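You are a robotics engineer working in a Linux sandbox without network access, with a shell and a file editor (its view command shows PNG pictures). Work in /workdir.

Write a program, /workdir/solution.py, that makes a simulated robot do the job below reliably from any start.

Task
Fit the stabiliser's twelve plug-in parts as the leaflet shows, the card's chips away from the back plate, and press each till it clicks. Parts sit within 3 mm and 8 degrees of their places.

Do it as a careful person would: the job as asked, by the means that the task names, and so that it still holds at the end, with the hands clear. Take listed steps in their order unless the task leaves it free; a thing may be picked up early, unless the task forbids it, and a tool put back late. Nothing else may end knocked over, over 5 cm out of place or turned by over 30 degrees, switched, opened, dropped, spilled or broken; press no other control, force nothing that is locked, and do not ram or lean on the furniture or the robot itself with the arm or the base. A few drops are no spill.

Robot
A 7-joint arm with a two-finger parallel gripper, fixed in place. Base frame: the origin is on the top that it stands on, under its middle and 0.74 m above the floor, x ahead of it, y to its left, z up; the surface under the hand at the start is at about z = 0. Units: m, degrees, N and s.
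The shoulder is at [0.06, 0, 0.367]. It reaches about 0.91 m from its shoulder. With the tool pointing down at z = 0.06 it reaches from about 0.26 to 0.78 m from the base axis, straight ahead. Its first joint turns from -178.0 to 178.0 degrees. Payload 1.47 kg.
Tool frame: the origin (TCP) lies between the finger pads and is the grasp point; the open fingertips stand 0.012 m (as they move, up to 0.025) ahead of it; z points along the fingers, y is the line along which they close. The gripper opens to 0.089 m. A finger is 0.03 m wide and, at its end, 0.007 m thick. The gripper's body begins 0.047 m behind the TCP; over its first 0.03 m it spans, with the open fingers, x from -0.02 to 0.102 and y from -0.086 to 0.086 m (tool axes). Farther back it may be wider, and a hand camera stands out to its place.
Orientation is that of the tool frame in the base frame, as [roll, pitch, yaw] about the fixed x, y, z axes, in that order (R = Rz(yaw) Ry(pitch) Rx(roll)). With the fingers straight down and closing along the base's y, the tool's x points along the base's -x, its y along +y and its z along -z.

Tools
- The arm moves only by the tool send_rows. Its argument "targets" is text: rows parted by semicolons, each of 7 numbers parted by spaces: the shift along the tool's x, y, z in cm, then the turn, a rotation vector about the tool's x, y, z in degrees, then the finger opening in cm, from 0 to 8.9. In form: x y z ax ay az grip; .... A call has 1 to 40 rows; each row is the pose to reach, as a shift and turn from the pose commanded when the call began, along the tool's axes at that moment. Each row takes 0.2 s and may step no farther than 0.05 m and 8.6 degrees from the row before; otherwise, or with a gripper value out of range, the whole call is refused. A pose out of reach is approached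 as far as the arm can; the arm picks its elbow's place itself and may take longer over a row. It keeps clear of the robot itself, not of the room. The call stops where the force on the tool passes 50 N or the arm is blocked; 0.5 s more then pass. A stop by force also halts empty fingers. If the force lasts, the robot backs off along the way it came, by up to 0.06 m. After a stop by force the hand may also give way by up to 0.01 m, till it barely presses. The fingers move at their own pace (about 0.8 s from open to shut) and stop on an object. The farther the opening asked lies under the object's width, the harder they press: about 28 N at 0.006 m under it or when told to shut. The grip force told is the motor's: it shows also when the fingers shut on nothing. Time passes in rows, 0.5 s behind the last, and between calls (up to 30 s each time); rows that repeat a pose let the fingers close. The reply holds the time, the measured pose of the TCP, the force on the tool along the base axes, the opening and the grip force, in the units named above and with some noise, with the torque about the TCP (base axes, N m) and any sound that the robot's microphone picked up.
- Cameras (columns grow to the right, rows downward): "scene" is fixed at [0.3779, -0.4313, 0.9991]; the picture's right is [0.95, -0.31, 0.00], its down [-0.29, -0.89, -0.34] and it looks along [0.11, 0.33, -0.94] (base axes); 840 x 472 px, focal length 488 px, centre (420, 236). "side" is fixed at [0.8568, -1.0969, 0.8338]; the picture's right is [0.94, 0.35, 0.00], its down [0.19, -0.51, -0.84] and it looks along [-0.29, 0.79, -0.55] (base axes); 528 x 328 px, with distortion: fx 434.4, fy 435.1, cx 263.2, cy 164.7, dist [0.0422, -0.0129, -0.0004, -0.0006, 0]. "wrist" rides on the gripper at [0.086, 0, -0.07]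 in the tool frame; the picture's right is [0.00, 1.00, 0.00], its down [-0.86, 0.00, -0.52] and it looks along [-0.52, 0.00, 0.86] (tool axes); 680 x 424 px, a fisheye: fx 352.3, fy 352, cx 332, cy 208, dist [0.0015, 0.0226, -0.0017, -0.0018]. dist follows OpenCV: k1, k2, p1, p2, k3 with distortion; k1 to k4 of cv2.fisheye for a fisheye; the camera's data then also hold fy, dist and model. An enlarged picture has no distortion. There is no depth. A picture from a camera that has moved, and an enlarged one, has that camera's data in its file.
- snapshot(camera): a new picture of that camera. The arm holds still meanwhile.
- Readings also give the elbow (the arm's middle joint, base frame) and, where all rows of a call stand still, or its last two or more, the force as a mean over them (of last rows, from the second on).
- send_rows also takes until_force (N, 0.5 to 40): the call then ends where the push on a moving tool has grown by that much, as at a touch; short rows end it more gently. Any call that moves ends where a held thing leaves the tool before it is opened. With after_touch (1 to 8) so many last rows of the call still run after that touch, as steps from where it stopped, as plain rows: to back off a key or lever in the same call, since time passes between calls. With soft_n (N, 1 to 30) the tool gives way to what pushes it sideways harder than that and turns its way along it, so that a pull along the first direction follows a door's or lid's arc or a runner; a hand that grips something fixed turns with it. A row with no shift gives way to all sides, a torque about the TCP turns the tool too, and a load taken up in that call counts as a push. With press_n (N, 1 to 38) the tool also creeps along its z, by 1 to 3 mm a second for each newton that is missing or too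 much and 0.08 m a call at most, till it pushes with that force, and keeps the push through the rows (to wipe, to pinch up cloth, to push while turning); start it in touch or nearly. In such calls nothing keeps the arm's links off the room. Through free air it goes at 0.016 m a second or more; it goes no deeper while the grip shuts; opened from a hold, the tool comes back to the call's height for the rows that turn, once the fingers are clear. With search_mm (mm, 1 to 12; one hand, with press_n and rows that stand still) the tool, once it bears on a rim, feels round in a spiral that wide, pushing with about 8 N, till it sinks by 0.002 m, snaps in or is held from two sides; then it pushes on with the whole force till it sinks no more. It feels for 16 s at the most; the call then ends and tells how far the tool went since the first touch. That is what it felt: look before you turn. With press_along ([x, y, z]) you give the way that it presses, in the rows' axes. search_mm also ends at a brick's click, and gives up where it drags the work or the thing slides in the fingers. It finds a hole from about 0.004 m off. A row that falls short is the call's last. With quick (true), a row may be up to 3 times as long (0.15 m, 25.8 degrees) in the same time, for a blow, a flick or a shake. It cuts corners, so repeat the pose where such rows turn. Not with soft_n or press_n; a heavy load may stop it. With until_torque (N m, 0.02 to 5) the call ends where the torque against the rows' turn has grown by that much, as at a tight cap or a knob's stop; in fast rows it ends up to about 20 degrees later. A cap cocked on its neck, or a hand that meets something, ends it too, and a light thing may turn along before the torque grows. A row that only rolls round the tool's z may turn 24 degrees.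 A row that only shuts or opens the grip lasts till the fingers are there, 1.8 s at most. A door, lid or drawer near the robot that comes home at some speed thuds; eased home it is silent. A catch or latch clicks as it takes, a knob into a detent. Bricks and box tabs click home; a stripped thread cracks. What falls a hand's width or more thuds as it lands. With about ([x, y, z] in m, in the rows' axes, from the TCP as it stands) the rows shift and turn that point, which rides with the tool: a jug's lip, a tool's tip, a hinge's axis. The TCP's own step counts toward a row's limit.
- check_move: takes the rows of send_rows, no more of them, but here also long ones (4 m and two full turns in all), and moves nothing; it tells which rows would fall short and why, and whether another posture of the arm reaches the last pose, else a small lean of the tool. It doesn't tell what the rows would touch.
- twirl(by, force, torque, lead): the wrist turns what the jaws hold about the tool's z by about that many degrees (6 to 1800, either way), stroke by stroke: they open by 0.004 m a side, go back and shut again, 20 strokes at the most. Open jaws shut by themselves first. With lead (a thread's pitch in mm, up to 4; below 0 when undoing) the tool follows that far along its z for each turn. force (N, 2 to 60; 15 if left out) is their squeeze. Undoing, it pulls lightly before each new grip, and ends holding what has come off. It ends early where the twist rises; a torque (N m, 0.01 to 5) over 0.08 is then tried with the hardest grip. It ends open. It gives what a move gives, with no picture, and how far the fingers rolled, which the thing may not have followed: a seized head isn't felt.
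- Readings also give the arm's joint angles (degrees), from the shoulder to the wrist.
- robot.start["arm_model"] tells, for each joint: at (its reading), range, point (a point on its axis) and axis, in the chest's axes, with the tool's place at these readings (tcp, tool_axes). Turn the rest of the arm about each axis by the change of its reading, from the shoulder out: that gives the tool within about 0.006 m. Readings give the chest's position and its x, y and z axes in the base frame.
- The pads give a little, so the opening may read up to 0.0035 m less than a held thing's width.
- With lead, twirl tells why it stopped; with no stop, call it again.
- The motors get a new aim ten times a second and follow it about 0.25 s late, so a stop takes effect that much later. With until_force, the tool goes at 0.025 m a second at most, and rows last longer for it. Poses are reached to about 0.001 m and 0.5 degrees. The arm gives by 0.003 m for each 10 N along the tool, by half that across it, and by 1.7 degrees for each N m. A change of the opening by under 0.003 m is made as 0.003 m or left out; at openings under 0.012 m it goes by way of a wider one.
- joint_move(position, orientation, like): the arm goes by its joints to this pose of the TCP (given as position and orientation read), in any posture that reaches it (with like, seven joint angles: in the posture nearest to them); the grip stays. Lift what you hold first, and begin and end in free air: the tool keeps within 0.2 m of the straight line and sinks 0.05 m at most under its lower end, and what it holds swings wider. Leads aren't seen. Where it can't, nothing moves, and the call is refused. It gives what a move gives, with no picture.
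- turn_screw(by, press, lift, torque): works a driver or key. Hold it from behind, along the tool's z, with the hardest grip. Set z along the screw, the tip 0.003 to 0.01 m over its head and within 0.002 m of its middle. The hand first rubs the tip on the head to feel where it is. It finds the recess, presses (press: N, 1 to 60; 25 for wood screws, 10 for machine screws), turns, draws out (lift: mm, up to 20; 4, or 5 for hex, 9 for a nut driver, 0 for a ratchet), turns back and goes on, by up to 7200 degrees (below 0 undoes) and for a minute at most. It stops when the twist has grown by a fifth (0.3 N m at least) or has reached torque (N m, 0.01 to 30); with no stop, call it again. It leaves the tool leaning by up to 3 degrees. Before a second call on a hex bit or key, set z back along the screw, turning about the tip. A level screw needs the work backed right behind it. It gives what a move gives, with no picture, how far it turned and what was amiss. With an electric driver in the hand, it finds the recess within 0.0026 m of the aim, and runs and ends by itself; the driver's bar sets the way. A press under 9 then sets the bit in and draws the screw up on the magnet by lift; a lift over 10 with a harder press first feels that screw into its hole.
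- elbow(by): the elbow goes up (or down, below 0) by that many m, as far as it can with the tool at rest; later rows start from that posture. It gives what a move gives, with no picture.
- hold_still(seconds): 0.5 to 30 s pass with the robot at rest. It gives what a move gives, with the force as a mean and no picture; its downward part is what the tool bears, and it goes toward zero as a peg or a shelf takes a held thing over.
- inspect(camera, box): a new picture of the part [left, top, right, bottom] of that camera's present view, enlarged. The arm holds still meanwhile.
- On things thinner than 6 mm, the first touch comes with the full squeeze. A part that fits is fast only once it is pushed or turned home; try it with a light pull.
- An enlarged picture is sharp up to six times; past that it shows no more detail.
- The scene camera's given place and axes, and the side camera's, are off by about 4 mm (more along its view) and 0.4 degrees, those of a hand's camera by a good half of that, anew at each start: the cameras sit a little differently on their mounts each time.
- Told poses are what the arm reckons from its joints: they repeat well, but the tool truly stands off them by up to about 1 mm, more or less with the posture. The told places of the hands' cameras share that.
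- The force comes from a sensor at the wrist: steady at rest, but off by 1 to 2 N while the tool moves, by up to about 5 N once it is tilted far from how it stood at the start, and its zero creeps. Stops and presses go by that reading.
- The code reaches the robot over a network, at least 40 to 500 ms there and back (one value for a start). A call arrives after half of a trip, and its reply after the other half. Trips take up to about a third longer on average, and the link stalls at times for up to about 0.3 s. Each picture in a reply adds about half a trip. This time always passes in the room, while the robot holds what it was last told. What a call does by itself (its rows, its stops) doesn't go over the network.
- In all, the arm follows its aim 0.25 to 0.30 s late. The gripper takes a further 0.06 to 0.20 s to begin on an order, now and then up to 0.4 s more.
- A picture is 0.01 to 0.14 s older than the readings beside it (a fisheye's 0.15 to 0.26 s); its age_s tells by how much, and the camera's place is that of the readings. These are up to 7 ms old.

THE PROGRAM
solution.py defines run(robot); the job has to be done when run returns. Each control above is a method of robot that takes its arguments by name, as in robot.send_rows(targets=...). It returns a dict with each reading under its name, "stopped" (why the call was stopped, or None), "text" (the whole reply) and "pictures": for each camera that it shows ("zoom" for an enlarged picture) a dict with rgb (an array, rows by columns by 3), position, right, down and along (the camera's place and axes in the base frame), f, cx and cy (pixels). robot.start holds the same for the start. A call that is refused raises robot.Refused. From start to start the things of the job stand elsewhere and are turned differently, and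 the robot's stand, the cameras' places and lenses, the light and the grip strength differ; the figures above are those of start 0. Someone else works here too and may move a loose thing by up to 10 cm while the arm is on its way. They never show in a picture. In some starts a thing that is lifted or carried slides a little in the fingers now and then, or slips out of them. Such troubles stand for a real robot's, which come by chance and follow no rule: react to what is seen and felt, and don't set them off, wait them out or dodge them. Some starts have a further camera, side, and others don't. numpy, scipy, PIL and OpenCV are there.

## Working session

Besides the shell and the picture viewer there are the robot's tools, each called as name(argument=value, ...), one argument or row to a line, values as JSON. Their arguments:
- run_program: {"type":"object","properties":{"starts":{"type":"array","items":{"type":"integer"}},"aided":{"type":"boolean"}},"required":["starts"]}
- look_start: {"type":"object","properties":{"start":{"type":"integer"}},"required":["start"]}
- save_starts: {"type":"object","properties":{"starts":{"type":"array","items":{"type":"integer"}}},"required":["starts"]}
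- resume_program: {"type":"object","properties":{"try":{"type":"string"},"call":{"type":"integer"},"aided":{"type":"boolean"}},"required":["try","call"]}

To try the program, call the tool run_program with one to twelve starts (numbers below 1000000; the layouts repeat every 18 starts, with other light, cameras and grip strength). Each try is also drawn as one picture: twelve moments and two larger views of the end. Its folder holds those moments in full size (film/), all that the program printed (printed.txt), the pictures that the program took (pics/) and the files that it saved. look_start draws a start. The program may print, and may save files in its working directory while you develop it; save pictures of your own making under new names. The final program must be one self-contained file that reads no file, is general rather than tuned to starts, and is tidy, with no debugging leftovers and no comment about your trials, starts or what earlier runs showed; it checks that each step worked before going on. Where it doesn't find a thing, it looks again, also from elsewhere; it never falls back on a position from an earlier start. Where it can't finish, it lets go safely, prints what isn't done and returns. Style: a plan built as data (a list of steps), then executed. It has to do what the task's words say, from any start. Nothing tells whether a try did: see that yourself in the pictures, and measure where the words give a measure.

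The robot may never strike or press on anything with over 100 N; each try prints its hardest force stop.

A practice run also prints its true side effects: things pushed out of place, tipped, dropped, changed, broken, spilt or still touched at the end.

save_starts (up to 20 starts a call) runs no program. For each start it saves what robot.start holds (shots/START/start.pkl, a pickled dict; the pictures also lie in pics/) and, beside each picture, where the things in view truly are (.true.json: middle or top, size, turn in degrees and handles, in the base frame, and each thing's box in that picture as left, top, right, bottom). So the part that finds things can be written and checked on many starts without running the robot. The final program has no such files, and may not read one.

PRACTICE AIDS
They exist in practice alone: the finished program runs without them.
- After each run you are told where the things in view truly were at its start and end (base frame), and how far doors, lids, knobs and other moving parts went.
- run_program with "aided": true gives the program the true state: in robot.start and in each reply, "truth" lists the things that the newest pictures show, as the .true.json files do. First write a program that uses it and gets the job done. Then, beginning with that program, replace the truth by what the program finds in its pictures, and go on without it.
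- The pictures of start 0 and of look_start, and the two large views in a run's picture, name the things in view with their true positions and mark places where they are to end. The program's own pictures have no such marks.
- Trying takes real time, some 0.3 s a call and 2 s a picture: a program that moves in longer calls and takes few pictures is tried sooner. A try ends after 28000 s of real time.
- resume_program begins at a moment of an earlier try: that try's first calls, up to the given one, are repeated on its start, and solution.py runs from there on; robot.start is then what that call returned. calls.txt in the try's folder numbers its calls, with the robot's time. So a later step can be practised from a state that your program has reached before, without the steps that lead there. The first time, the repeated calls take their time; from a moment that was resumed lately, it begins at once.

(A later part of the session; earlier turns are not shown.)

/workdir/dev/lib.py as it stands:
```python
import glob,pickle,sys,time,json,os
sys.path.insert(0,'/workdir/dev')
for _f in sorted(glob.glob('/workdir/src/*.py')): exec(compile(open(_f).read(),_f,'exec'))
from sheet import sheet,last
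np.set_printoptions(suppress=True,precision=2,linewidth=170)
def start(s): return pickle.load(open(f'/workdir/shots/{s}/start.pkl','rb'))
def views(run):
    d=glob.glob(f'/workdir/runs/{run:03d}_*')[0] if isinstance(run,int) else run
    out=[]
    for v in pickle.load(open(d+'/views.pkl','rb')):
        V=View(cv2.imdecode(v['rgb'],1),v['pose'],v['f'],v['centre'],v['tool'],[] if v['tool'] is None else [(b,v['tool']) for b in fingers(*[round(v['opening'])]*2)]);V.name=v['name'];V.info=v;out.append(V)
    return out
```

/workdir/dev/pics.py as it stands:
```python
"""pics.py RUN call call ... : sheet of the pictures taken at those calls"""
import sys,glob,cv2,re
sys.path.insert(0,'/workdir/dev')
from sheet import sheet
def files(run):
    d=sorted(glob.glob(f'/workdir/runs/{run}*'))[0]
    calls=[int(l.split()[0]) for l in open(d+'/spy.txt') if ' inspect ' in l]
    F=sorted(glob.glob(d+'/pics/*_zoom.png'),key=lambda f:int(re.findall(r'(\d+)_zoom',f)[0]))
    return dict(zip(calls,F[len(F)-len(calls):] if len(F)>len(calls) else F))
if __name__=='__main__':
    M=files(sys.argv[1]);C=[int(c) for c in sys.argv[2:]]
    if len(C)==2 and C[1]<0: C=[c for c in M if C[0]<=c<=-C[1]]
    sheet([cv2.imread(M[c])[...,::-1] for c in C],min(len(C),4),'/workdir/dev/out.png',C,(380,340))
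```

```bash
cd /workdir && cat dev/mk.sh dev/build.sh dev/show.sh dev/spy.py dev/drop2.py dev/ed.py; ls runs 2>/dev/null | tail -30; ls
```

```text
#!/bin/bash
# mk.sh [run_dir call [steps]] : spied build, optionally resuming from a checkpoint
cd /workdir
cat src/*.py dev/spy.py > solution.py
if [ -n "$1" ]; then echo "RESUME='/workdir/runs/$1/ck$2.pkl'; STEPS=${3:-99}" >> solution.py; ls runs/$1/ck$2.pkl; else echo "RESUME=None; STEPS=99" >> solution.py; fi
[ -n "$EXTRA" ] && cat $EXTRA >> solution.py
python3 -c "import ast;ast.parse(open('solution.py').read())"
#!/bin/bash
cd /workdir
if [ -n "$1" ]; then cat $(ls src/*.py | grep -v 99_) dev/devtools.py "$@" > solution.py; else cat src/*.py > solution.py; fi
python3 -c "import ast;ast.parse(open('solution.py').read())"
#!/bin/bash
# show.sh RUN... : the logs' essentials, one line per part
for r in "$@"; do for d in /workdir/runs/$r*; do echo "== $(basename $d)"; python3 - $d/log.txt <<'P'
import sys,re
line='';name=None
for l in open(sys.argv[1]):
    l=l.rstrip();n=l[:4].strip();t=l[5:]
    m=re.match(r'([A-Z ]+) real (\d+)',t)
    if m:
        if m.group(1)!=name: print(line);name=m.group(1);line=f'{n} {name.lower()}:'
        if name=='END': line+=' '+m.group(2)
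    elif t.startswith(' move'): line+=' '+t.split()[1][:2].upper()+t.split()[3]
    elif t.startswith('   *'): line+=' snap' if 'snap' in t else ' ['+t[t.index(' w=')+3:].strip()+']' if 'stopped' in t or 'left' in t else ' p'
    elif t.startswith(' press home'): line+=' tip'
    elif t.startswith((' flip',' glide')): line+=' F' if 'flip ok' in t else f' ({n} {t[:13].strip()})'
    elif t.startswith('SAID Not done'): pass
    elif t.startswith('SAID'): line+=f' <{n} {t[5:].split(": ")[-1]}>'
    elif 'False' in t: line+=f' ({n} {t.split()[0]} no)'
    elif t.startswith((' survey',' sweep')): line+=' '+t.replace('; missing []','').strip()
    elif t.startswith('REFUSED'): line+=f' ({n} refused)'
    elif t.startswith(' swing'): line+=f' ({n} swing off)'
    elif t.startswith(' in hand'):
        v=[float(x) for g in re.findall(r'\[([^\]]*)\]',t) for x in g.split()]
        if max(map(abs,v))>2: line+=f' ({n}{t})'
    elif 'Error' in l or 'limit' in l: line+=' !! '+l
print(line)
P
done; done

# ---- development only: logging and checkpoints around the real program
import pickle, time, traceback, os
LIMIT = 3
LOG = open('log.txt', 'w'); CALLS = open('spy.txt', 'w')
np.set_printoptions(suppress=True, precision=1, linewidth=200)
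class S: n = 0; t = 0; truth = None; F = None; views = []; last = None; sightings = []; bad = 0
def log(*a): print(f'{S.n:4d}', *a, file=LOG, flush=True)
class Spy:
    def __init__(self, robot): self._r = robot; self.start = robot.start; self.Refused = robot.Refused
    def __getattr__(self, name):
        def call(**k):
            S.n += 1
            if S.bad > LIMIT or time.time() - S.t > 3000: raise RuntimeError('dev limit')
            try: r = getattr(self._r, name)(**k)
            except self.Refused as e: log('REFUSED', name, e); raise
            if 'truth' in r: S.truth = r['truth']
            S.last = r
            if 'position' not in r: print(S.n, name, k, file=CALLS, flush=True); return r
            o = {a: b for a, b in k.items() if a not in ('targets', 'press_along', 'position', 'orientation', 'like')}
            line = f"{name} {k['targets'].count(';')+1 if 'targets' in k else ''} {o} t={r.get('time_s')} p={np.array(r['position'])*1000} F={r['wrist_force']} w={r['width']*1000:.1f}/{r['grip_force']} {r.get('heard','')} {str(r['stopped'] or '').split('; the comm')[0]} {r.get('the tool went since the first touch','')}"
            print(S.n, line, 'q=%s' % np.round(r['joint angles']).astype(int), file=CALLS, flush=True)
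            if 'heard' in r or 'press_n' in k or (r['stopped'] and 'until_force' not in k): log('   *', line[line.index(' F='):].replace('stopped in row 8: it sank and bears again, or is held from two sides', 'sank'))
            return r
        return call
def spy(cls, name, after=None, before=None):
    f = getattr(cls, name)
    def g(self, *a, **k):
        b = before(self, *a, **k) if before else None
        r = f(self, *a, **k)
        if after: after(self, r, b, *a, **k)
        return r
    setattr(cls, name, g)
def true_place(part, near):
    if not S.truth: return ''
    c = [np.array(t['centre']) * 1000 for t in S.truth if t['name'] == part.name or 'cartr' in t['name'] and part.name.endswith('fuse')]
    return 'truth-est %s' % (min(c, key=lambda p: np.linalg.norm(p - near)) - near) if c else ''
def local(p): return apply(inv(S.F.bench.chassis), p)
_refine = refine
def refine(*a, **k):
    S.sighting = _refine(*a, **k); S.sightings.append(S.sighting); return S.sighting
_identify = identify
def identify(part, views, near, bench):
    s = _identify(part, views, near, bench)
    if views[0].tool is not None: S.ident = getattr(S, 'ident', []) + ['%.2f/%.2f/%.2f' % (s.outline, s.merit, s.cover)]
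    return s
def checkpoint(F, part):
    h = F.hand
    pickle.dump(dict(n=S.n, err=h.camera_error, gains=h.gains, told=h.told_mount, arm=h.arm.__dict__, aim=h.aim, grip=h.grip, chassis=F.bench.chassis,
                     lenses={k: {a: (b if a != 'rgb' else np.zeros(b.shape[:2] + (0,))) for a, b in v.items()} for k, v in h.lenses.items()},
                     parts=[(p.pose, p.fitted) for p in F.bench.parts]), open(f'ck{S.n}.pkl', 'wb'))
def _study(self, r, b, part):
    S.bad += not r
    log(' study', r, S.ident, 'at', local(part.place), 'up', (part.pose[2, :3] * 10).round().astype(int), true_place(part, part.place)); S.ident = []
S.ident = []
spy(Eyes, 'locate', before=lambda self, part: (checkpoint(S.F, part), log(part.name.upper(), 'real %d' % (time.time() - S.t)), setattr(S, 'ident', [])))
spy(Eyes, 'study', _study)
spy(Eyes, 'survey', lambda self, r, b: log(' survey; missing', [p.name for p in self.bench.parts if p.pose is None]))
spy(Eyes, 'sweep', lambda self, r, b: log(' sweep; missing', [p.name for p in self.bench.parts if p.pose is None]))
def _lean(T): return round(np.degrees(np.arccos(np.clip(-T[2, 2], -1, 1))) * np.sign(T[2, 0] + 1e-3))
spy(Planner, 'next_move', lambda self, m, b, p: log(' move', m.kind, 'cost %.1f' % m.cost, 'w', m.width, round(m.take_opening - m.width), round(m.leave_opening - m.width),
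    'lean', _lean(p.pose @ m.spin @ m.grasp), _lean(m.target @ m.grasp), 'tip', apply(m.grasp, [0, 0, tip(m.width)])))
spy(Eyes, 'glance', lambda self, r, b, p: log(' glance %.2f' % S.sighting.outline, p.place - b), lambda self, p: p.place)
spy(Fitter, 'pick', lambda self, r, b, p, m: log(' picked %.1f %.0fN' % (self.hand.opening, self.hand.squeeze)))
def _in_hand(self, r, b, p, held):
    m = p.body.middle
    log(' in hand', apply(r, m) - apply(held, m), true_place(p, apply(self.hand.pose @ r, m)))
spy(Hand, 'swing', lambda self, r, b, t, j, *a: log(' swing', r, b.round(), '->', self.joints.round()) if not r or np.abs(j - self.joints).max() > 10 else None, lambda self, *a: self.joints)
def _glide(self, target, q, *a):
    flips = np.abs(q[:, 5]).min() < 12 and np.abs(q[:, 4]).max() > 25
    try: _g(self, target, q, *a)
    except FellShort: log(' glide short', flips, q[0].round(), '->', q[-1].round(), self.joints.round()); raise
    if flips: log(' flip', 'ok' if np.abs(q[-1] - self.joints).max() < 40 else 'astray', q[0].round(), '->', q[-1].round(), self.joints.round())
_g = Hand.glide; Hand.glide = _glide
spy(Eyes, 'in_hand', _in_hand, lambda *a: len(S.sightings))
spy(Eyes, 'socket', lambda self, r, b, p, held: log(' socket', untwist(inv(self.bench.chassis) @ r)))
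spy(Eyes, 'seated', lambda self, r, b, p, **k: log(' seated', r, '%.2f' % S.sighting.outline, untwist(inv(p.pose) @ S.sighting.pose), true_place(p, p.place)))
spy(Fitter, 'release', before=lambda self, p, o: log(' release; off seat' if np.linalg.norm(local((self.hand.pose @ self.held)[:3, 3]) - p.seat[:3, 3]) < 30 else ' release; at',
    local((self.hand.pose @ self.held)[:3, 3]) - p.seat[:3, 3], self.hand.force))
spy(Fitter, 'confirm', lambda *a: setattr(S, 'bad', 0))
spy(Fitter, 'press_home', before=lambda self, p: log(' press home'))
_print = print
def print(*a, **k):
    if 'file' not in k: log('SAID', *a); S.bad += 1
    _print(*a, **k)
_init = Fitter.__init__
def init(self, robot, parts):
    if RESUME:
        c = pickle.load(open(RESUME, 'rb')); robot.start = dict(robot.start, pictures=c['lenses']); S.n = c['n']
    _init(self, robot, parts); S.F = self
    if RESUME:
        h = self.hand; h.camera_error, h.gains, h.told_mount, h.aim, h.grip = c['err'], c['gains'], c['told'], c['aim'], c['grip']; h.arm.__dict__.update(c['arm'])
        for p, (T, f) in zip(parts, c['parts']): p.pose, p.fitted = T, f
        self.bench.set_chassis(c['chassis'])
Fitter.__init__ = init
ONLY = None
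def lenient(action):
    def f():
        try: action()
        except RuntimeError as e:
            if time.time() - S.t > 3000: raise
            log('GAVE UP'); S.bad = 0; S.F.let_go(action.args[0])
    return f
_plan = make_plan
def make_plan(fitter, parts):
    plan = _plan(fitter, parts)
    if ONLY: plan = plan[:2] + [plan[2 + i] for i in ONLY] + plan[14:]
    if RESUME: plan = [s for s in plan[2:] if not any(p.fitted and p.name in s[0] for p in parts)]
    if ONLY: plan = [(n, lenient(a)) for n, a in plan]
    return plan[:STEPS]
_run = run
def run(robot):
    S.t = time.time(); import signal; signal.alarm(3100)
    try: _run(Spy(robot))
    except Exception as e: log(traceback.format_exc() if 'dev limit' not in str(e) else e); _print(traceback.format_exc()[-200:])
    log('END real %d' % (time.time() - S.t))

# practice harness: let go of parts somewhere on their way to the socket
LIMIT = 7
ONLY = list(range(12))
_insert = Fitter.insert
DONE = set()
def insert(self, p, move):
    hand = self.hand
    if not hasattr(S, 'rng'):
        S.rng = np.random.default_rng(int(abs(hand.lenses['scene']['position'][0]) * 1e4) + SALT)
        S.which = set(S.rng.choice(CANDIDATES, COUNT, replace=False))
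    if self.bench.parts.index(p) in S.which and p not in DONE:
        DONE.add(p)
        here = local((hand.pose @ self.held)[:3, 3]); goal = p.seat[:3, 3]
        way = unit((here - goal) * [1, 1, 0])
        at = goal + way * S.rng.uniform(5, 70)
        spin = pose((inv(self.bench.chassis @ p.seat) @ move.target)[:3, :3])
        T = self.bench.chassis @ shift(at[0], at[1], 0) @ spin
        pts = apply(T, cloud(p.body, 4)); T = shift(z=16 - self.bench.room().headroom(pts, 12).min()) @ T
        log(' DROP', local(T[:3, 3]))
        self.carry(p, T); self.held = None; p.pose = None
        hand.fingers(hand.opening + 12); S.bad = 0
        raise Dropped('drop')
    _insert(self, p, move)
Fitter.insert = insert
def sub(f,a,b,n=1):
    f='/workdir/src/'+[x for x in __import__('os').listdir('/workdir/src') if x.startswith(f)][0]
    s=open(f).read();assert s.count(a)>=1,(f,a);open(f,'w').write(s.replace(a,b) if n==0 else s.replace(a,b,n))
def between(f,a,b,new):
    f='/workdir/src/'+[x for x in __import__('os').listdir('/workdir/src') if x.startswith(f)][0]
    s=open(f).read();i=s.index(a);j=s.index(b,i) if b else len(s);open(f,'w').write(s[:i]+new+s[j:])
029_start43
029_start44
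030_start44
031_start44
032_start44
033_start43
034_start37
034_start47
034_start48
034_start49
035_start50
035_start53
035_start60
035_start62
036_start108
036_start110
036_start111
036_start112
036_start113
036_start115
036_start117
036_start118
037_start0
037_start1
037_start10
037_start2
037_start3
037_start5
037_start7
037_start9
dev
pics
runs
shots
solution.py
src
start0
view
```

```bash
cd /workdir && cat src/30_camera.py src/31_colours.py src/40_edges.py
```

```text
# --------------------------------------------------------------------------- pictures


def camera_pose(picture):
    axes = np.array([picture["right"], picture["down"], picture["along"]]).T
    return pose(Rotation.from_matrix(axes).as_matrix(), np.array(picture["position"]) * 1000)


@dataclass
class View:
    """A picture without distortion, and the pose of the camera that took it."""
    rgb: np.ndarray
    pose: np.ndarray
    f: float
    centre: np.ndarray
    tool: np.ndarray = None     # for the wrist camera: where the tool stood
    robot: tuple = ()           # the robot's own pieces that may show, as (body, pose) pairs

    @property
    def eye(self):
        return self.pose[:3, 3]

    def project(self, points):
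        p = (points - self.eye) @ self.pose[:3, :3]
        return self.centre + self.f * p[..., :2] / np.maximum(p[..., 2:], 1e-6)

    def rays(self, pixels):
        p = (np.asarray(pixels, float) - self.centre) / self.f
        return unit(np.concatenate([p, np.ones_like(p[..., :1])], -1) @ self.pose[:3, :3].T)

    def on_level(self, pixels, height):
        rays = self.rays(pixels)
        return self.eye + rays * (height - self.eye[2]) / np.minimum(rays[..., 2:], -1e-6)

    def scale(self, point):
        """Pixels to a millimetre at that point."""
        return self.f / ((point - self.eye) @ self.pose[:3, 2])

    def shows(self, pixels, margin=0):
        size = np.array(self.rgb.shape[1::-1])
        return ((pixels >= margin) & (pixels <= size - 1 - margin)).all(-1)


def raw_pixels(lens, camera, points):
    """Where a camera's unenlarged picture shows the points."""
    p = apply(inv(camera), points)
    radius = np.maximum(np.hypot(p[..., 0], p[..., 1]), 1e-9)
    angle = np.arctan2(radius, p[..., 2])
    if lens.get("model") == "fisheye":
        reach = angle * (1 + sum(k * angle ** (2 * i + 2) for i, k in enumerate(lens["dist"])))
    else:
        reach = np.tan(np.minimum(angle, 1.5))
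    return np.array([lens["cx"], lens["cy"]]) + lens["f"] * p[..., :2] * (reach / radius)[..., None]


# --------------------------------------------------------------------------- colours

HUES = {    # hue, its spread, and the weakest and strongest tint that count as the colour
    "blue": (183, 12, 0.35, 1.6), "orange": (1, 7, 0.56, 1.8), "red": (-27, 7, 0.45, 1.9),
    "yellow": (25, 5, 0.65, 1.9), "brass": (20, 7, 0.5, 1.8), "green": (105, 24, 0.33, 1.1),
    "mat": (95, 28, 0.08, 0.22), "wood": (8, 9, 0.2, 0.62),
}
GREYS = {   # least and most warmth, least and most brightness
    "black": (-0.06, 0.1, 0, 85), "grey": (-0.09, 0.06, 80, 999), "white": (-0.06, 0.09, 80, 999),
    "clear": (-0.08, 0.14, 80, 999), "steel": (-0.07, 0.07, 0, 999), "robot": (-0.07, 0.07, 0, 999),
}
LOOK_ALIKES = {"orange": ["wood", "brass"], "brass": ["wood", "yellow", "orange"], "yellow": ["brass"],
               **dict.fromkeys(GREYS, list(GREYS))}
MAT_COLOUR = np.array([87, 100, 88])
WOOD_TINT = np.array([0.27, 0.04])


def tint(rgb):
    """Warmth and greenness, which stay the same in light and shade."""
    r, g, b = np.moveaxis(np.log(np.asarray(rgb, np.float32) + 4), -1, 0)
    return np.stack([(r - b) / 2 ** .5, (2 * g - r - b) / 6 ** .5], -1)


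def likeness(tints, colour):
    """From 0 to 1, how much the tints look like the named colour."""
    if colour in GREYS:
        coolest, warmest = GREYS[colour][:2]
        off = np.square((tints - np.clip(tints, (coolest, -0.05), (warmest, 0.055))) / 0.02).sum(-1)
    else:
        hue, spread, weakest, strongest = HUES[colour]
        strength = np.linalg.norm(tints, axis=-1)
        nearest = np.clip(strength, weakest, strongest)
        off = ((strength - nearest) / (0.2 * nearest + 0.01)) ** 2 + (wrap(heading(tints) - hue) / spread) ** 2
    return np.exp(-off / 2)


def tinged(rgb, colour):
    """From 0 to 1, how much the pixels look like that colour on a face that mirrors the wooden table."""
    shares = (0.5, 1.0) if colour == "black" else (0.35,) if colour in GREYS else (0.6,)
    like = np.max([likeness(tint(rgb) - share * WOOD_TINT, colour) for share in shares], 0)
    return like * np.clip((70 - rgb.mean(-1)) / 20, 0, 1) if colour == "black" else like

# --------------------------------------------------------------------------- fitting models to edges


@dataclass
class Edges:
    """Points on a body's edges as one view shows them, and what was found across each."""
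    view: View
    points: np.ndarray          # in the body's frame
    pixels: np.ndarray
    normals: np.ndarray         # in the picture, pointing out of the body
    colours: np.ndarray         # on the inner side
    kinds: np.ndarray           # OUTLINE, CREASE or MARK
    scale: float = 1.0
    offsets: np.ndarray = None  # the places searched along the normals
    strength: np.ndarray = None


OUTLINE, CREASE, MARK = range(3)


def visible_edges(view, body, T, others=(), spacing=1.0):
    eye = apply(inv(T), view.eye)
    facing = (body.flanks * (eye - body.edges[:, :1])).sum(-1) > 0
    sharp = (body.flanks[:, 0] * body.flanks[:, 1]).sum(-1) < 0.85
    lines = body.edges[(facing[:, 0] != facing[:, 1]) | (facing.all(1) & sharp)]
    plain = len(lines)
    lines = np.vstack([lines, np.reshape(body.marks, (-1, 2, 3))])
    lengths = np.linalg.norm(lines[:, 1] - lines[:, 0], axis=1)
    ends = np.cumsum(lengths)
    along = np.arange(spacing / 2, ends[-1], spacing)
    line = np.searchsorted(ends, along)
    direction = unit(lines[line, 1] - lines[line, 0])
    points = lines[line, 1] - direction * (ends[line] - along)[:, None]
    world = apply(T, points)
    pixels = view.project(world)
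    tangent = view.project(apply(T, points + direction)) - pixels
    keep = view.shows(pixels, 4) & (view.scale(world) > 0) & (np.linalg.norm(tangent, axis=1) > 0.3 * view.scale(world))
    points, world, pixels, is_mark = points[keep], world[keep], pixels[keep], line[keep] >= plain
    normals = unit(tangent[keep]) @ [[0, 1], [-1, 0]]
    sides = cast(view, np.vstack([pixels - normals * .6, pixels + normals * .6]), [(body, T), *others])
    depth, colour, normal = (np.stack(np.split(a, 2), 1) for a in sides)
    distance = np.linalg.norm(world - view.eye, axis=1)
    gap = np.minimum(depth - distance[:, None], 1e4)
    inner = np.abs(gap).argmin(1)
    rows = np.arange(len(points))
    slack = 1.3 + 3 / view.scale(world)
    keep = (np.abs(gap[rows, inner]) < slack) & (gap.min(1) > -slack)
    differs = colour[:, 0] != colour[:, 1]
    folds = (normal[:, 0] * normal[:, 1]).sum(1) < 0.85
    keep &= (differs | folds | is_mark) & np.isin(colour[rows, inner], body.colours)
    kinds = np.where(is_mark, MARK, np.where(differs, OUTLINE, CREASE))
    normals = normals * (1 - 2 * inner)[:, None]
    return Edges(view, points[keep], pixels[keep], normals[keep], colour[rows, inner][keep], kinds[keep])


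def search_edges(edges, reach):
    """Fill in how much each place across the edges, up to `reach` pixels off, looks like one."""
    stride = max(1.0, reach / 24)
    count = int(reach / stride) + 4
    across = np.arange(-count, count + 1) * stride
    tangents = edges.normals @ [[0, 1], [-1, 0]]
    profile = 0
    for slide in (-2, -1, 0, 1, 2):
        at = (edges.pixels + tangents * slide * stride)[:, None] + edges.normals[:, None] * across[:, None]
        at = at.astype(np.float32)
        profile = profile + cv2.remap(edges.view.rgb, at[..., 0], at[..., 1], cv2.INTER_LINEAR,
                                      borderMode=cv2.BORDER_REPLICATE) / 5
    slope = gaussian_filter1d(profile, 0.9, axis=1, order=1)
    slope /= gaussian_filter1d(profile, 2.5, axis=1) + 12
    bright = slope.mean(-1)
    step = np.sqrt(bright ** 2 + 3 * ((slope - bright[..., None]) ** 2).sum(-1))
    strength = np.minimum(step / 0.04, 1) * (1 + step)
    tints = tint(profile)
    for colour in set(edges.colours[edges.kinds == OUTLINE]):
        rows = (edges.colours == colour) & (edges.kinds == OUTLINE)
        like = likeness(tints[rows], colour)
        inside = np.roll(np.maximum(like, 0.75 * tinged(profile[rows], colour)), 3, 1)
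        outside = np.roll(like, -3, 1)
        strength[rows] *= 0.3 + 0.7 * inside * (1 - 0.7 * outside)
    before, after = np.roll(step, 1, 1), np.roll(step, -1, 1)
    peak = (step >= before) & (step > after)
    fine = (after - before) / (2 * np.maximum(2 * step - before - after, 1e-9))
    edges.offsets = (across + np.clip(fine, -.5, .5) * stride)[:, 3:-3]
    edges.strength = np.where(peak, strength, 0)[:, 3:-3]
    return edges


def match(edges, pixels, sigma):
    """For edge points now at `pixels`: the way to the likeliest edge along the normal, and its merit."""
    misses = edges.offsets - ((pixels - edges.pixels) * edges.normals).sum(1)[:, None]
    merit = edges.strength * np.exp(-(misses / sigma) ** 2 / 2)
    best = merit.argmax(1)
    rows = np.arange(len(best))
    return misses[rows, best], merit[rows, best]


def adjust(sets, project, spreads, reach, start=None):
    """Parameters (with the given prior spreads) that bring the edge sets onto what was found.

    project(x, i) gives the pixels of set i; reach is the search range in mm.
    """
    x = np.zeros(len(spreads)) if start is None else start.copy()
    scales = [e.scale for e in sets]
    base = [project(x, i) for i in range(len(sets))]
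    slopes = [np.stack([((project(x + dx, i) - base[i]) * e.normals).sum(1) * 10
                        for dx in np.eye(len(x)) / 10], 1) for i, e in enumerate(sets)]
    for share in (.7, .5, .35, .25, .18, .13, .1, .1):
        H, g = np.diag(1 / np.square(spreads)), -x / np.square(spreads)
        for i, e in enumerate(sets):
            sigma = max(reach * share * scales[i], 1.2)
            miss, merit = match(e, project(x, i), sigma)
            weight = merit * np.where(e.kinds == OUTLINE, 1, 0.3) / (sigma ** 2 + miss ** 2)
            H += slopes[i].T * weight @ slopes[i]
            g += slopes[i].T @ (weight * miss)
        x += np.linalg.solve(H, g)
    return x


def read_edges(view, body, T, others, reach, spacing=1.0):
    edges = visible_edges(view, body, T, others(view), spacing)
    if len(edges.points) < 6:
        return None
    edges.scale = np.median(view.scale(apply(T, edges.points)))
    return search_edges(edges, reach * edges.scale + 1)


def agreement(sets, T, weight=lambda edges: np.where(edges.kinds == OUTLINE, 1, 0.08)):
    """From 0 to 1, the share of the body's edges, as weighted, that the pictures bear out."""
    shown, total = 0, 3
    for e in sets:
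        merits = match(e, e.view.project(apply(T, e.points)), max(0.25 * e.scale, 1.2))[1]
        shown += (np.minimum(merits / 0.7, 1) * weight(e)).sum()
        total += weight(e).sum()
    return shown / total


def fit(views, body, T, others, freedom, spreads, reaches=(3, 1)):
    """The pose of a body that suits the views, and how well it does.

    freedom(T, x) is the pose that the parameters x make of T.
    """
    first, x, sets = T, np.zeros(len(spreads)), []
    for reach in reaches:
        spacing = max(1.0, body.radius / 25)
        sets = [e for e in (read_edges(v, body, T, others, reach, spacing) for v in views) if e]
        if not sets:
            return T, 0.0, sets
        x = adjust(sets, lambda x, i: sets[i].view.project(apply(freedom(first, x), sets[i].points)),
                   spreads, reach, x)
        T = freedom(first, x)
    return T, agreement(sets, T), sets


def about(body, frame=np.eye(4)):
    """Freedom to shift along the frame's axes and to turn about the body's middle."""
    def freedom(T, x):
        pivot = pose(frame[:3, :3], apply(T, body.middle))
        return pivot @ twist(x) @ inv(pivot) @ T
    return freedom
```

```bash
cd /workdir && dev/show.sh 037 | cut -c1-330 | grep -E "==|<" | head -70
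```

```text
== 037_start0
104 orange relay: UP6.9 SE0.2 <146 drop> survey LY12.5 (170 flip astray) F UP6.4 F F SE0.2 snap
239 black relay: UP8.6 <254 the fingers met something on their way down> UP9.1 SE0.2 p p p snap p
345 front fuse: SE5.9 <366 drop> survey <384 the fingers cannot get at it> <392 the fingers cannot get at it> survey <410 the fingers cannot get at it> survey <427 the fingers cannot get at it> survey <443 the fingers cannot get at it> <445 the fingers cannot get at it.> !!  446 dev limit
== 037_start1
42 blue relay: UP6.8 F F SE0.2 [0.0/22.3  stopped in row 10: the held thing left the tool] <87 it slipped out of the fingers> survey UP7.1 SE0.2 snap
154 orange relay: UP7.0 (172 flip astray) F SE0.2 [0.0/21.9  stopped in row 18: the held thing left the tool] <197 it slipped out of the fingers> survey SE0.4 snap p
242 black relay: UP12.7 SE0.2 <296 drop> survey (312 study no) survey (326 study no) sweep; missing ['black relay'] survey (369 study no) sweep; missing ['black relay'] <396 it is not to be found> survey (414 study no) survey (431 study no) sweep; missing ['black relay'] survey (479 study no)
521 front fuse: SE5.0 <542 drop> survey SE4.7 <577 the fingers did not close on it> (592 study no) survey SE4.9 <619 it no longer lies where it was seen> (633 study no) survey SE5.3 <666 the fingers did not close on it> (682 study no) survey SE5.3 <716 the fingers did not close on it>
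719 fuse cover: SE1.6 <740 drop> survey (753 swing off) SE0.9 F (778 flip astray) snap p
792 control card: SE1.3 <811 drop> survey LY12.6 [0.0/15.6  stopped in row 9: the held thing left the tool] <839 it slipped out of the fingers> survey LY13.5 F F SE9.8 (894 in hand [ 1.9 -0.   2.9] truth-est [-0.3 -0.4  0.2]) snap p
1116 pilot lamp: UP8.7 SE10.0 snap <1182 All twelve parts are fitted.>
== 037_start10
252 rear fuse: SE5.2 <270 drop> survey SE4.4 <304 the fingers did not close on it> SE4.6 <327 the fingers did not close on it> survey (347 study no) survey SE4.6 <381 the fingers did not close on it> survey (406 study no) survey (423 study no) survey (441 study no)
444 front fuse: SE4.8 <463 drop> survey SE5.3 p p p tip snap p
511 fuse cover: SE1.7 <530 drop> survey SE0.8 <560 the fingers met something on their way down> SE0.9 <577 the fingers met something on their way down> survey (591 swing off) SE2.4 (618 in hand [-0.1 -0.2 -0.1] truth-est [-0.4 -0.3  2.5]) p p p tip p p p <636 it does not click home> SE0.4 <654 the fingers did not close on it> ti
738 green link block: LY16.1 UP8.6 SE0.2 [0.0/22.2  stopped in row 8: the held thing left the tool] <800 it slipped out of the fingers> survey SE0.2 snap
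1021 pilot lamp: LY13.3 UP8.2 F F SE1.0 <1087 drop> survey SE3.2 snap p <1144 All twelve parts are fitted.>
== 037_start2
152 black relay: UP8.9 <162 it no longer lies where it was seen> (170 study no) survey UP11.6 SE0.2 snap
234 rear fuse: SE5.1 <252 drop> survey SE5.1 p p p tip snap p
332 fuse cover: SE2.5 <352 drop> survey (367 swing off) SE0.7 snap p
482 grey link block: UP12.2 SE0.1 <530 drop> survey SE0.1 snap p
665 pilot lamp: UP8.5 F F SE1.0 <709 drop> survey UP11.9 SE1.0 snap p <785 All twelve parts are fitted.>
== 037_start3
100 orange relay: LY11.7 UP6.4 F F SE0.2 <166 drop> survey SE0.5 snap
300 front fuse: SE7.1 <321 drop> survey SE6.2 snap
397 control card: SE1.3 <414 drop> survey LY12.0 SE10.8 snap
592 trimmer cap: SE1.6 <611 drop> survey SE2.8 snap p
703 pilot lamp: UP10.4 SE1.0 snap p <761 All twelve parts are fitted.>
== 037_start5
44 blue relay: UP6.5 F F SE0.2 <89 drop> survey SE0.2 snap
269 front fuse: SE6.0 <286 drop> survey SE6.1 F F p p p tip snap p
399 green link block: LY15.6 UP8.9 [0.0/19.5  stopped in row 17: the held thing left the tool] <440 it slipped out of the fingers> survey UP9.0 [0.0/18.0  stopped in row 9: the held thing left the tool] <467 it slipped out of the fingers> survey UP9.0 survey SE0.2 <528 drop> survey LY20.2 UP7.5 F F SE0.2 snap
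763 pilot lamp: UP8.3 (770 flip astray) F SE1.0 <805 drop> survey SE1.0 snap p <849 All twelve parts are fitted.>
== 037_start7
100 orange relay: LY12.3 UP6.5 SE0.2 <168 drop> survey UP8.1 SE0.2 snap
283 rear fuse: SE4.6 [0.0/6.1  stopped in row 6: the held thing left the tool] <301 it slipped out of the fingers> survey SE4.8 p p p tip p snap p
350 front fuse: SE10.3 <367 the fingers did not close on it> (376 study no) survey SE7.9 p p p tip p p p <424 it does not click home> tip p p p <440 it does not click home> survey tip p snap p
467 fuse cover: SE0.4 <484 drop> survey LY12.1 UP6.7 SE0.4 snap p
659 grey link block: UP9.5 SE0.1 <702 drop> survey UP8.8 SE0.1 [0.0/20.7  stopped in row 1: the held thing left the tool] <751 it slipped out of the fingers> survey SE0.1 (779 in hand [0.1 0.2 2.1] truth-est [ 0.2 -1.  -0.2]) snap p
885 pilot lamp: UP8.7 SE1.0 <926 drop> survey <942 the fingers cannot get at it> <953 the fingers cannot get at it> survey <971 the fingers cannot get at it> survey <990 the fingers cannot get at it> survey <1009 the fingers cannot get at it> <1011 the fingers cannot get at it.> !! 1012 dev limit
== 037_start9
44 blue relay: UP6.3 (61 flip astray) F SE0.2 <90 drop> survey SE1.7 p p snap p
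135 orange relay: LY11.5 <145 it no longer lies where it was seen> (153 study no) survey UP8.9 SE0.2 snap
221 black relay: LY12.2 UP6.3 F F SE0.2 <289 drop> survey (317 study no) survey (331 study no) sweep; missing ['black relay'] survey (383 flip astray) (388 study no) F sweep; missing ['black relay'] <419 it is not to be found> survey (449 study no) survey (468 flip astray) (475 flip astray) (478 study no) sweep <505 the camera c
701 grey link block: LY15.7 UP8.6 SE0.1 <765 drop> survey SE0.1 snap
836 heat sink: UP12.1 F F SE0.6 <881 drop> survey (906 study no) survey (929 study no) sweep <959 the camera cannot get there> <961 the camera cannot get there> survey (986 study no) survey (1006 study no) survey <1029 the fingers cannot get at it>
1032 pilot lamp: UP9.9 SE1.0 snap p <1102 All twelve parts are fitted.>
```

```bash
cd /workdir && sed -n '/^ 521/,/^ 719/p' runs/037_start1/log.txt | cut -c1-200 | grep -v FRONT; echo; sed -n '/^ 252/,/^ 444/p' runs/037_start10/log.txt | cut -c1-200 | grep -v REAR
```

```text
 521  seated True 0.65 [0.1 0.2 0.  0.2 0.3 0. ] truth-est [ 0.3 -0.3  0.4]
 527  study True ['0.84/1.56/0.89', '0.67/1.34/0.87'] at [-184.8  -31.7   22.9] up [ 0  0 10] truth-est [-0.4 -0.1  0.1]
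 527  move seat cost 5.0 w 37.8 16 16 lean 0 0 tip [ 0. -0.  1.]
 532  glance 0.68 [-0.5 -0.5 -0.1]
 539  picked 37.8 27N
 539  DROP [-130.   -52.2   44.2]
 542 SAID front fuse: drop
 553  survey; missing []
 567  study True ['0.51/0.68/0.23', '0.47/0.74/0.22', '0.42/0.72/0.14', '0.38/0.67/0.09'] at [-301.2  117.1   16.4] up [ 0  0 10] truth-est [  -0.2 -239.5    6.9]
 567  move seat cost 4.7 w 37.8 16 16 lean 0 0 tip [0. 0. 0.]
 571  glance 0.50 [-1.3  0.5 -0. ]
 577 SAID front fuse: the fingers did not close on it
 592  study False ['0.49/0.77/0.26', '0.45/0.74/0.23', '0.32/0.60/0.14', '0.35/0.61/0.08'] at [-304.   117.3   16.4] up [ 0  0 10] truth-est [   1.6 -241.7    6.9]
 601  survey; missing []
 615  study True ['0.50/0.70/0.23', '0.45/0.75/0.22', '0.43/0.74/0.21', '0.37/0.67/0.09'] at [-298.3  116.7   14.7] up [ 0  0 10] truth-est [  -2.  -237.3    8.6]
 615  move seat cost 4.9 w 37.8 16 16 lean 0 0 tip [0. 0. 0.]
 619 SAID front fuse: it no longer lies where it was seen
 633  study False ['0.49/0.79/0.23', '0.32/0.65/-0.01', '0.40/0.71/0.11', '0.36/0.61/0.10'] at [-295.6  116.9   16.4] up [ 0  0 10] truth-est [  -4.1 -235.5    6.9]
 643  survey; missing []
 657  study True ['0.50/0.69/0.24', '0.45/0.74/0.22', '0.42/0.71/0.18', '0.42/0.70/0.11'] at [-295.7  117.    16.4] up [ 0  0 10] truth-est [  -4.  -235.7    6.9]
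 657  move seat cost 5.3 w 10.2 16 10 lean 0 0 tip [ 0.  0. -1.]
 660  glance 0.47 [-0.5 -0.8 -0. ]
 666 SAID front fuse: the fingers did not close on it
 682  study False ['0.50/0.79/0.18', '0.46/0.73/0.18', '0.32/0.61/0.10', '0.31/0.60/0.11'] at [-295.7  115.8   16.4] up [ 0  0 10] truth-est [  -3.2 -234.7    6.9]
 692  survey; missing []
 706  study True ['0.50/0.74/0.21', '0.44/0.73/0.19', '0.38/0.68/0.19', '0.39/0.65/0.09'] at [-300.6  116.8   16.4] up [ 0  0 10] truth-est [  -0.5 -238.9    6.9]
 706  move seat cost 5.3 w 10.2 16 10 lean 0 0 tip [ 0.  0. -1.]
 710  glance 0.41 [-0.7 -0.1 -0. ]
 716 SAID front fuse: the fingers did not close on it
 717 GAVE UP
 719 FUSE COVER real 852

 252  seated True 0.81 [ 0.1  1.3 -1.6  0.3 -0.2  0.5] truth-est [ 0.2  0.1 -0.1]
 258  study True ['0.75/1.40/0.93', '0.68/1.34/0.86'] at [-254.7  -31.9   22.9] up [ 0  0 10] truth-est [-0.2 -0.   0.1]
 258  move seat cost 5.2 w 37.8 16 16 lean 0 0 tip [-0.  0.  1.]
 261  glance 0.71 [-0.   0.5 -0. ]
 266  picked 37.9 28N
 266  DROP [-101.1  -44.4   59.6]
 270 SAID rear fuse: drop
 281  survey; missing []
 296  study True ['0.46/0.74/0.22', '0.51/0.83/0.19', '0.40/0.74/0.17', '0.42/0.77/0.09'] at [-297.3  117.8   16.2] up [ 0  0 10] truth-est [ 112.5 -149.7    6.9]
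 296  move seat cost 4.4 w 37.8 16 16 lean 0 0 tip [ 0. -0. -1.]
 300  glance 0.55 [ 0.6 -1.3  0. ]
 304 SAID rear fuse: the fingers did not close on it
 318  study True ['0.47/0.77/0.20', '0.43/0.76/0.18', '0.39/0.73/0.11', '0.42/0.78/0.05'] at [-295.4  116.5   16.2] up [ 0  0 10] truth-est [ 110.6 -148.4    6.9]
 318  move seat cost 4.6 w 10.2 16 16 lean 0 0 tip [ 0.  0. -1.]
 323  glance 0.42 [ 0.1  0.  -0. ]
 327 SAID rear fuse: the fingers did not close on it
 339  survey; missing []
 347  study False ['0.57/0.86/0.20', '0.45/0.78/-0.36'] at [-303.6  112.4   16.2] up [ 0  0 10] truth-est [ 118.8 -144.3    6.9]
 357  survey; missing []
 371  study True ['0.57/0.85/0.20', '0.45/0.80/-0.27', '0.37/0.73/-0.28', '0.46/0.81/0.07'] at [-297.2  117.5   16.2] up [ 0  0 10] truth-est [ 112.4 -149.5    6.9]
 371  move seat cost 4.6 w 10.2 16 16 lean 0 0 tip [ 0.  0. -1.]
 375  glance 0.50 [ 0.4 -1.1 -0. ]
 381 SAID rear fuse: the fingers did not close on it
 392  survey; missing []
 406  study False ['0.56/0.82/0.23', '0.43/0.73/-0.25', '0.39/0.72/0.18', '0.39/0.74/-0.37'] at [-303.7  112.5   16.2] up [ 0 10  0] truth-est [ 118.9 -144.5    6.9]
 415  survey; missing []
 423  study False ['0.53/0.82/0.21', '0.43/0.77/-0.36'] at [-299.2  112.8   16.2] up [ 0  0 10] truth-est [ 114.4 -144.8    6.9]
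 433  survey; missing []
 441  study False ['0.47/0.79/0.21', '0.40/0.68/-0.38'] at [-301.3  112.9   16.2] up [ 0  0 10] truth-est [ 116.5 -144.9    6.9]
 442 GAVE UP
 444 FRONT FUSE real 555
```

```bash
cd /workdir && sed -n '/^ 283/,/^ 467/p' runs/037_start7/log.txt | cut -c1-200 | grep -v "FUSE real"; cat dev/replay.py; cat dev/p3.py
```

```text
 283  seated True 0.83 [-0.3 -0.  -0.8  0.1  0.5  0.4] truth-est [ 0.2 -0.8  0. ]
 289  study True ['0.80/1.33/0.88', '0.73/1.39/0.82'] at [-185.5  -31.8   22.9] up [ 0  0 10] truth-est [ 0.1 -0.7  0. ]
 289  move seat cost 4.6 w 37.8 16 16 lean 0 0 tip [-0.  0.  1.]
 294  glance 0.73 [ 0.1 -0.6 -0.1]
 299  picked 38.0 27N
 301    *  F=[0.4, 0.6, 0.3] w=0.0/6.1  stopped in row 6: the held thing left the tool 
 301 SAID rear fuse: it slipped out of the fingers
 312  survey; missing []
 318  study True ['0.67/0.69/0.75', '0.67/1.03/0.65'] at [-134.   -43.6   21.6] up [-3  9  1] truth-est [ 0.8 -0.6  0.3]
 318  move seat cost 4.8 w 10.2 16 16 lean -20 0 tip [ 0.  0. -1.]
 321  glance 0.58 [ 0.5 -0.   0. ]
 326  picked 9.5 28N
 330  in hand [0.1 0.  0.1] truth-est [ 0.3 -0.6  0.6]
 331  socket [-0.5 -0.  -0.5  0.  -0.  -0. ]
 336    *  F=[-0.7, 0.0, 16.4] w=9.5/27.9   
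 337    *  F=[-2.6, -1.7, 29.4] w=9.5/27.4   
 338    *  F=[3.2, 1.5, 0.0] w=9.5/28.5   
 338  release; off seat [-1.3 -0.2  3.3] [3.2 1.5 0. ]
 340  press home
 344    *  F=[-2.8, -3.0, 21.8] w=0.0/22.5   
 345    *  F=[-1.9, -3.3, 37.7] w=0.0/21.8 snap  
 346    *  F=[1.1, -0.3, 2.5] w=0.0/21.9   
 350  seated True 0.66 [-1.1  0.4 -0.8 -0.   0.1  0.1] truth-est [1.3 0.3 0.3]
 357  study True ['0.80/1.30/0.92', '0.65/1.28/0.85'] at [-255.3  -31.8   22.9] up [ 0  0 10] truth-est [ 0.8 -1.1  0. ]
 357  move seat cost 10.3 w 10.2 16 16 lean 1 0 tip [8. 0. 0.]
 361  glance 0.69 [ 0.7 -0.1 -0. ]
 367 SAID front fuse: the fingers did not close on it
 376  study False ['0.46/1.10/-0.97', '0.44/1.05/-0.98'] at [-255.7  -31.2   22.9] up [ 0  0 10] truth-est [-97.9 115.  -18. ]
 384  survey; missing []
 391  study True ['0.61/1.16/0.75', '0.61/1.18/0.68'] at [-267.8 -182.9    4.7] up [ 0  0 10] truth-est [ 1.  -0.6 -0.1]
 391  move seat cost 7.9 w 10.2 10 10 lean 10 10 tip [-8.2 -0.   0.6]
 395  glance 0.52 [0.7 0.3 0. ]
 402  picked 9.9 28N
 406  in hand [0.1 0.  0.1] truth-est [ 0.9 -1.3 -0.3]
 407  socket [-0.6 -0.5 -0.2  0.  -0.  -0.2]
 412    *  F=[-1.0, 0.3, 14.9] w=9.9/28.2   
 413    *  F=[-3.1, -2.9, 30.9] w=9.9/27.9   
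 414    *  F=[1.7, 2.2, 1.8] w=9.9/28.4   
 414  release; off seat [-1.8 -0.2  1.4] [1.7 2.2 1.8]
 416  press home
 420    *  F=[-3.0, -3.3, 21.6] w=0.0/22.6   
 421    *  F=[-5.8, -6.1, 39.9] w=0.0/22.0   
 422    *  F=[0.3, 0.0, 1.4] w=0.0/22.4   
 424 SAID front fuse: it does not click home
 432  study True ['0.73/1.26/0.16', '0.69/1.33/0.04'] at [-73.1 -72.6  37.2] up [-1  0 10] truth-est [ 0.3 -0.8  0.7]
 432  press home
 436    *  F=[-3.9, -4.7, 23.7] w=0.0/18.4   
 437    *  F=[-4.5, -6.6, 39.1] w=0.0/21.6   
 438    *  F=[0.2, 0.1, 1.1] w=0.0/18.9   
 440 SAID front fuse: it does not click home
 451  survey; missing []
 457  study True ['0.67/1.25/0.17', '0.71/1.25/0.15'] at [-72.9 -72.7  37. ] up [-1  0 10] truth-est [ 0.6 -0.8 -0.1]
 457  press home
 461    *  F=[-3.0, -2.2, 21.9] w=0.0/22.3   
 462    *  F=[-3.8, -3.1, 36.0] w=0.0/21.9 snap  
 463    *  F=[0.1, 0.3, 2.0] w=0.0/22.1   
 467  seated True 0.78 [-1.7  0.5 -1.7 -0.1 -0.2  0. ] truth-est [1.6 0.1 0.3]
from lib import *
from pics import files
import re
class Run:
    def __init__(s,run):
        s.d=sorted(glob.glob(f'/workdir/runs/{run}*'))[0];s.M=files(run)
        s.cks=sorted(int(re.findall(r'ck(\d+)',f)[0]) for f in glob.glob(s.d+'/ck*.pkl'))
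        s.lines={int(l.split()[0]):l for l in open(s.d+'/spy.txt')}
    def ck(s,call):
        c=[k for k in s.cks if k<call];return pickle.load(open(f'{s.d}/ck{c[-1] if c else s.cks[0]}.pkl','rb'))
    def bench(s,call):
        c=s.ck(call);b=Bench(leaflet_parts())
        for p,(T,f) in zip(b.parts,c['parts']): p.pose,p.fitted=T,f
        b.set_chassis(c['chassis']);return b
    def arm(s):
        a=object.__new__(Arm);a.__dict__.update(s.ck(0)['arm']);return a
    def view(s,call):
        c=s.ck(call);f=s.M[call];j=json.load(open(f[:-3]+'json'));cam='wrist' if 'wrist' in s.lines[call] else 'scene'
        told=camera_pose(j);v=View(balanced(cv2.imread(f)[...,::-1],c['gains'][cam]),told@c['err'][cam],j['f'],np.array([j['cx'],j['cy']]))
        if cam=='wrist':
            k=call
            while ' w=' not in s.lines.get(k,' w=89/'): k-=1
            w=round(float(re.findall(r' w=([-\d.]+)/',s.lines.get(k,' w=89/'))[0]))
            v.tool=told@inv(c["told"]);k2=call
            while " p=[" not in s.lines[k2]: k2-=1
            v.tool[:3,3]=[float(x) for x in re.findall(r" p=\[([^\]]*)\]",s.lines[k2])[0].split()];v.pose=v.tool@c["told"]@c["err"]["wrist"];v.robot=[(b,v.tool) for b in fingers(w,w)]
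        return v
def overlay(v,body,T,things=()):
    im=np.clip(v.rgb,0,255).astype('u1').copy();e=visible_edges(v,body,T,things,.5)
    for p,k in zip(e.pixels,e.kinds): cv2.circle(im,tuple(map(int,p)),1,((255,0,255),(0,255,255),(255,255,0))[k],-1)
    return im
def part_of(b,name): return [p for p in b.parts if p.name==name][0]
"""random planner coverage: p3.py seed count"""
from replay import *
CH=[(539,-83,-45),(539,-154,-45),(390,322,0),(440,272,0),(490,272,0),(510,-272,180),(482,239,-135),(490,222,0),(440,322,0),(490,322,0)]
arm=Run('024_start24').arm()
def chain(P,p,limit=6):
    seq=[];P.last_move=None
    for k in range(limit):
        t=time.time()
        try: m=P.next_move(p)
        except Trouble: seq.append('NONE');break
        seq.append('%s%.1f(%.0fs)'%(m.kind[:2],m.cost,time.time()-t));T=m.target
        if m.kind=='seat': break
        # falls back to the nearest flat rest
        k=np.abs(T[2,:3]).argmax();up=T[:3,k]*np.sign(T[2,k]);c=np.cross(up,Z);mid=apply(T,p.body.middle)
        if np.linalg.norm(c)>1e-6: T=shift(*mid)@turn(unit(c),np.degrees(np.arccos(up[2])))@shift(*-mid)@T
        p.pose=shift(z=-apply(T,p.body.points)[:,2].min())@T
    return seq
def case(seed):
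    r=np.random.default_rng(seed);x,y,a=CH[r.integers(len(CH))];b=Bench(leaflet_parts());b.set_chassis(shift(x,y)@turn(Z,a))
    i=r.choice([0,1,2,5,7,8,9,10,11]);p=b.parts[i]
    for q in b.parts[:i]: q.pose=b.chassis@q.seat;q.fitted=True
    for q in b.parts[i+1:]:
        if q.nests: q.pose=b.chassis@q.nests[q.name=='front fuse']
    room=b.room()
    while True:
        rest=[turn(Y,-90),turn(Y,-90)@turn(Z,90),np.eye(4),turn(X,180)][r.choice(4,p=[.4,.4,.1,.1]) if i not in(5,9) else r.choice([2,2,2,3 if i==9 else 2,0 if i==9 else 2])]
        if p.name=='heat sink' and abs(rest[2,0])>.9: continue
        T=turn(Z,r.uniform(0,360))@rest;c=np.array([r.uniform(-300,300),r.uniform(-195,158),0])
        T=b.chassis@shift(*c-apply(T,p.body.middle)*[1,1,0])@T;pts=apply(T,cloud(p.body,2));pts[:,2]=0
        h=-room.headroom(pts,2)
        mid=apply(T,p.body.middle);g=b.ground(mid[None])[0]
        if h.max()>g+.5 or np.hypot(*mid[:2])>850 or np.hypot(*mid[:2])<270: continue
        p.pose=shift(z=g-apply(T,p.body.points)[:,2].min())@T;return b,p,(x,y,a)
if __name__=='__main__':
  for seed in (range(int(sys.argv[1]),int(sys.argv[1])+int(sys.argv[2])) if sys.argv[1]!='s' else map(int,sys.argv[2:])):
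    b,p,ch=case(seed);head=f"{seed} {ch} {p.name} {apply(inv(b.chassis),p.place).round()} r={np.hypot(p.place[0]-60,p.place[1]):.0f} up={p.pose[2,:3].round()}"
    print(head,*chain(Planner(arm,b),p),flush=True)
```

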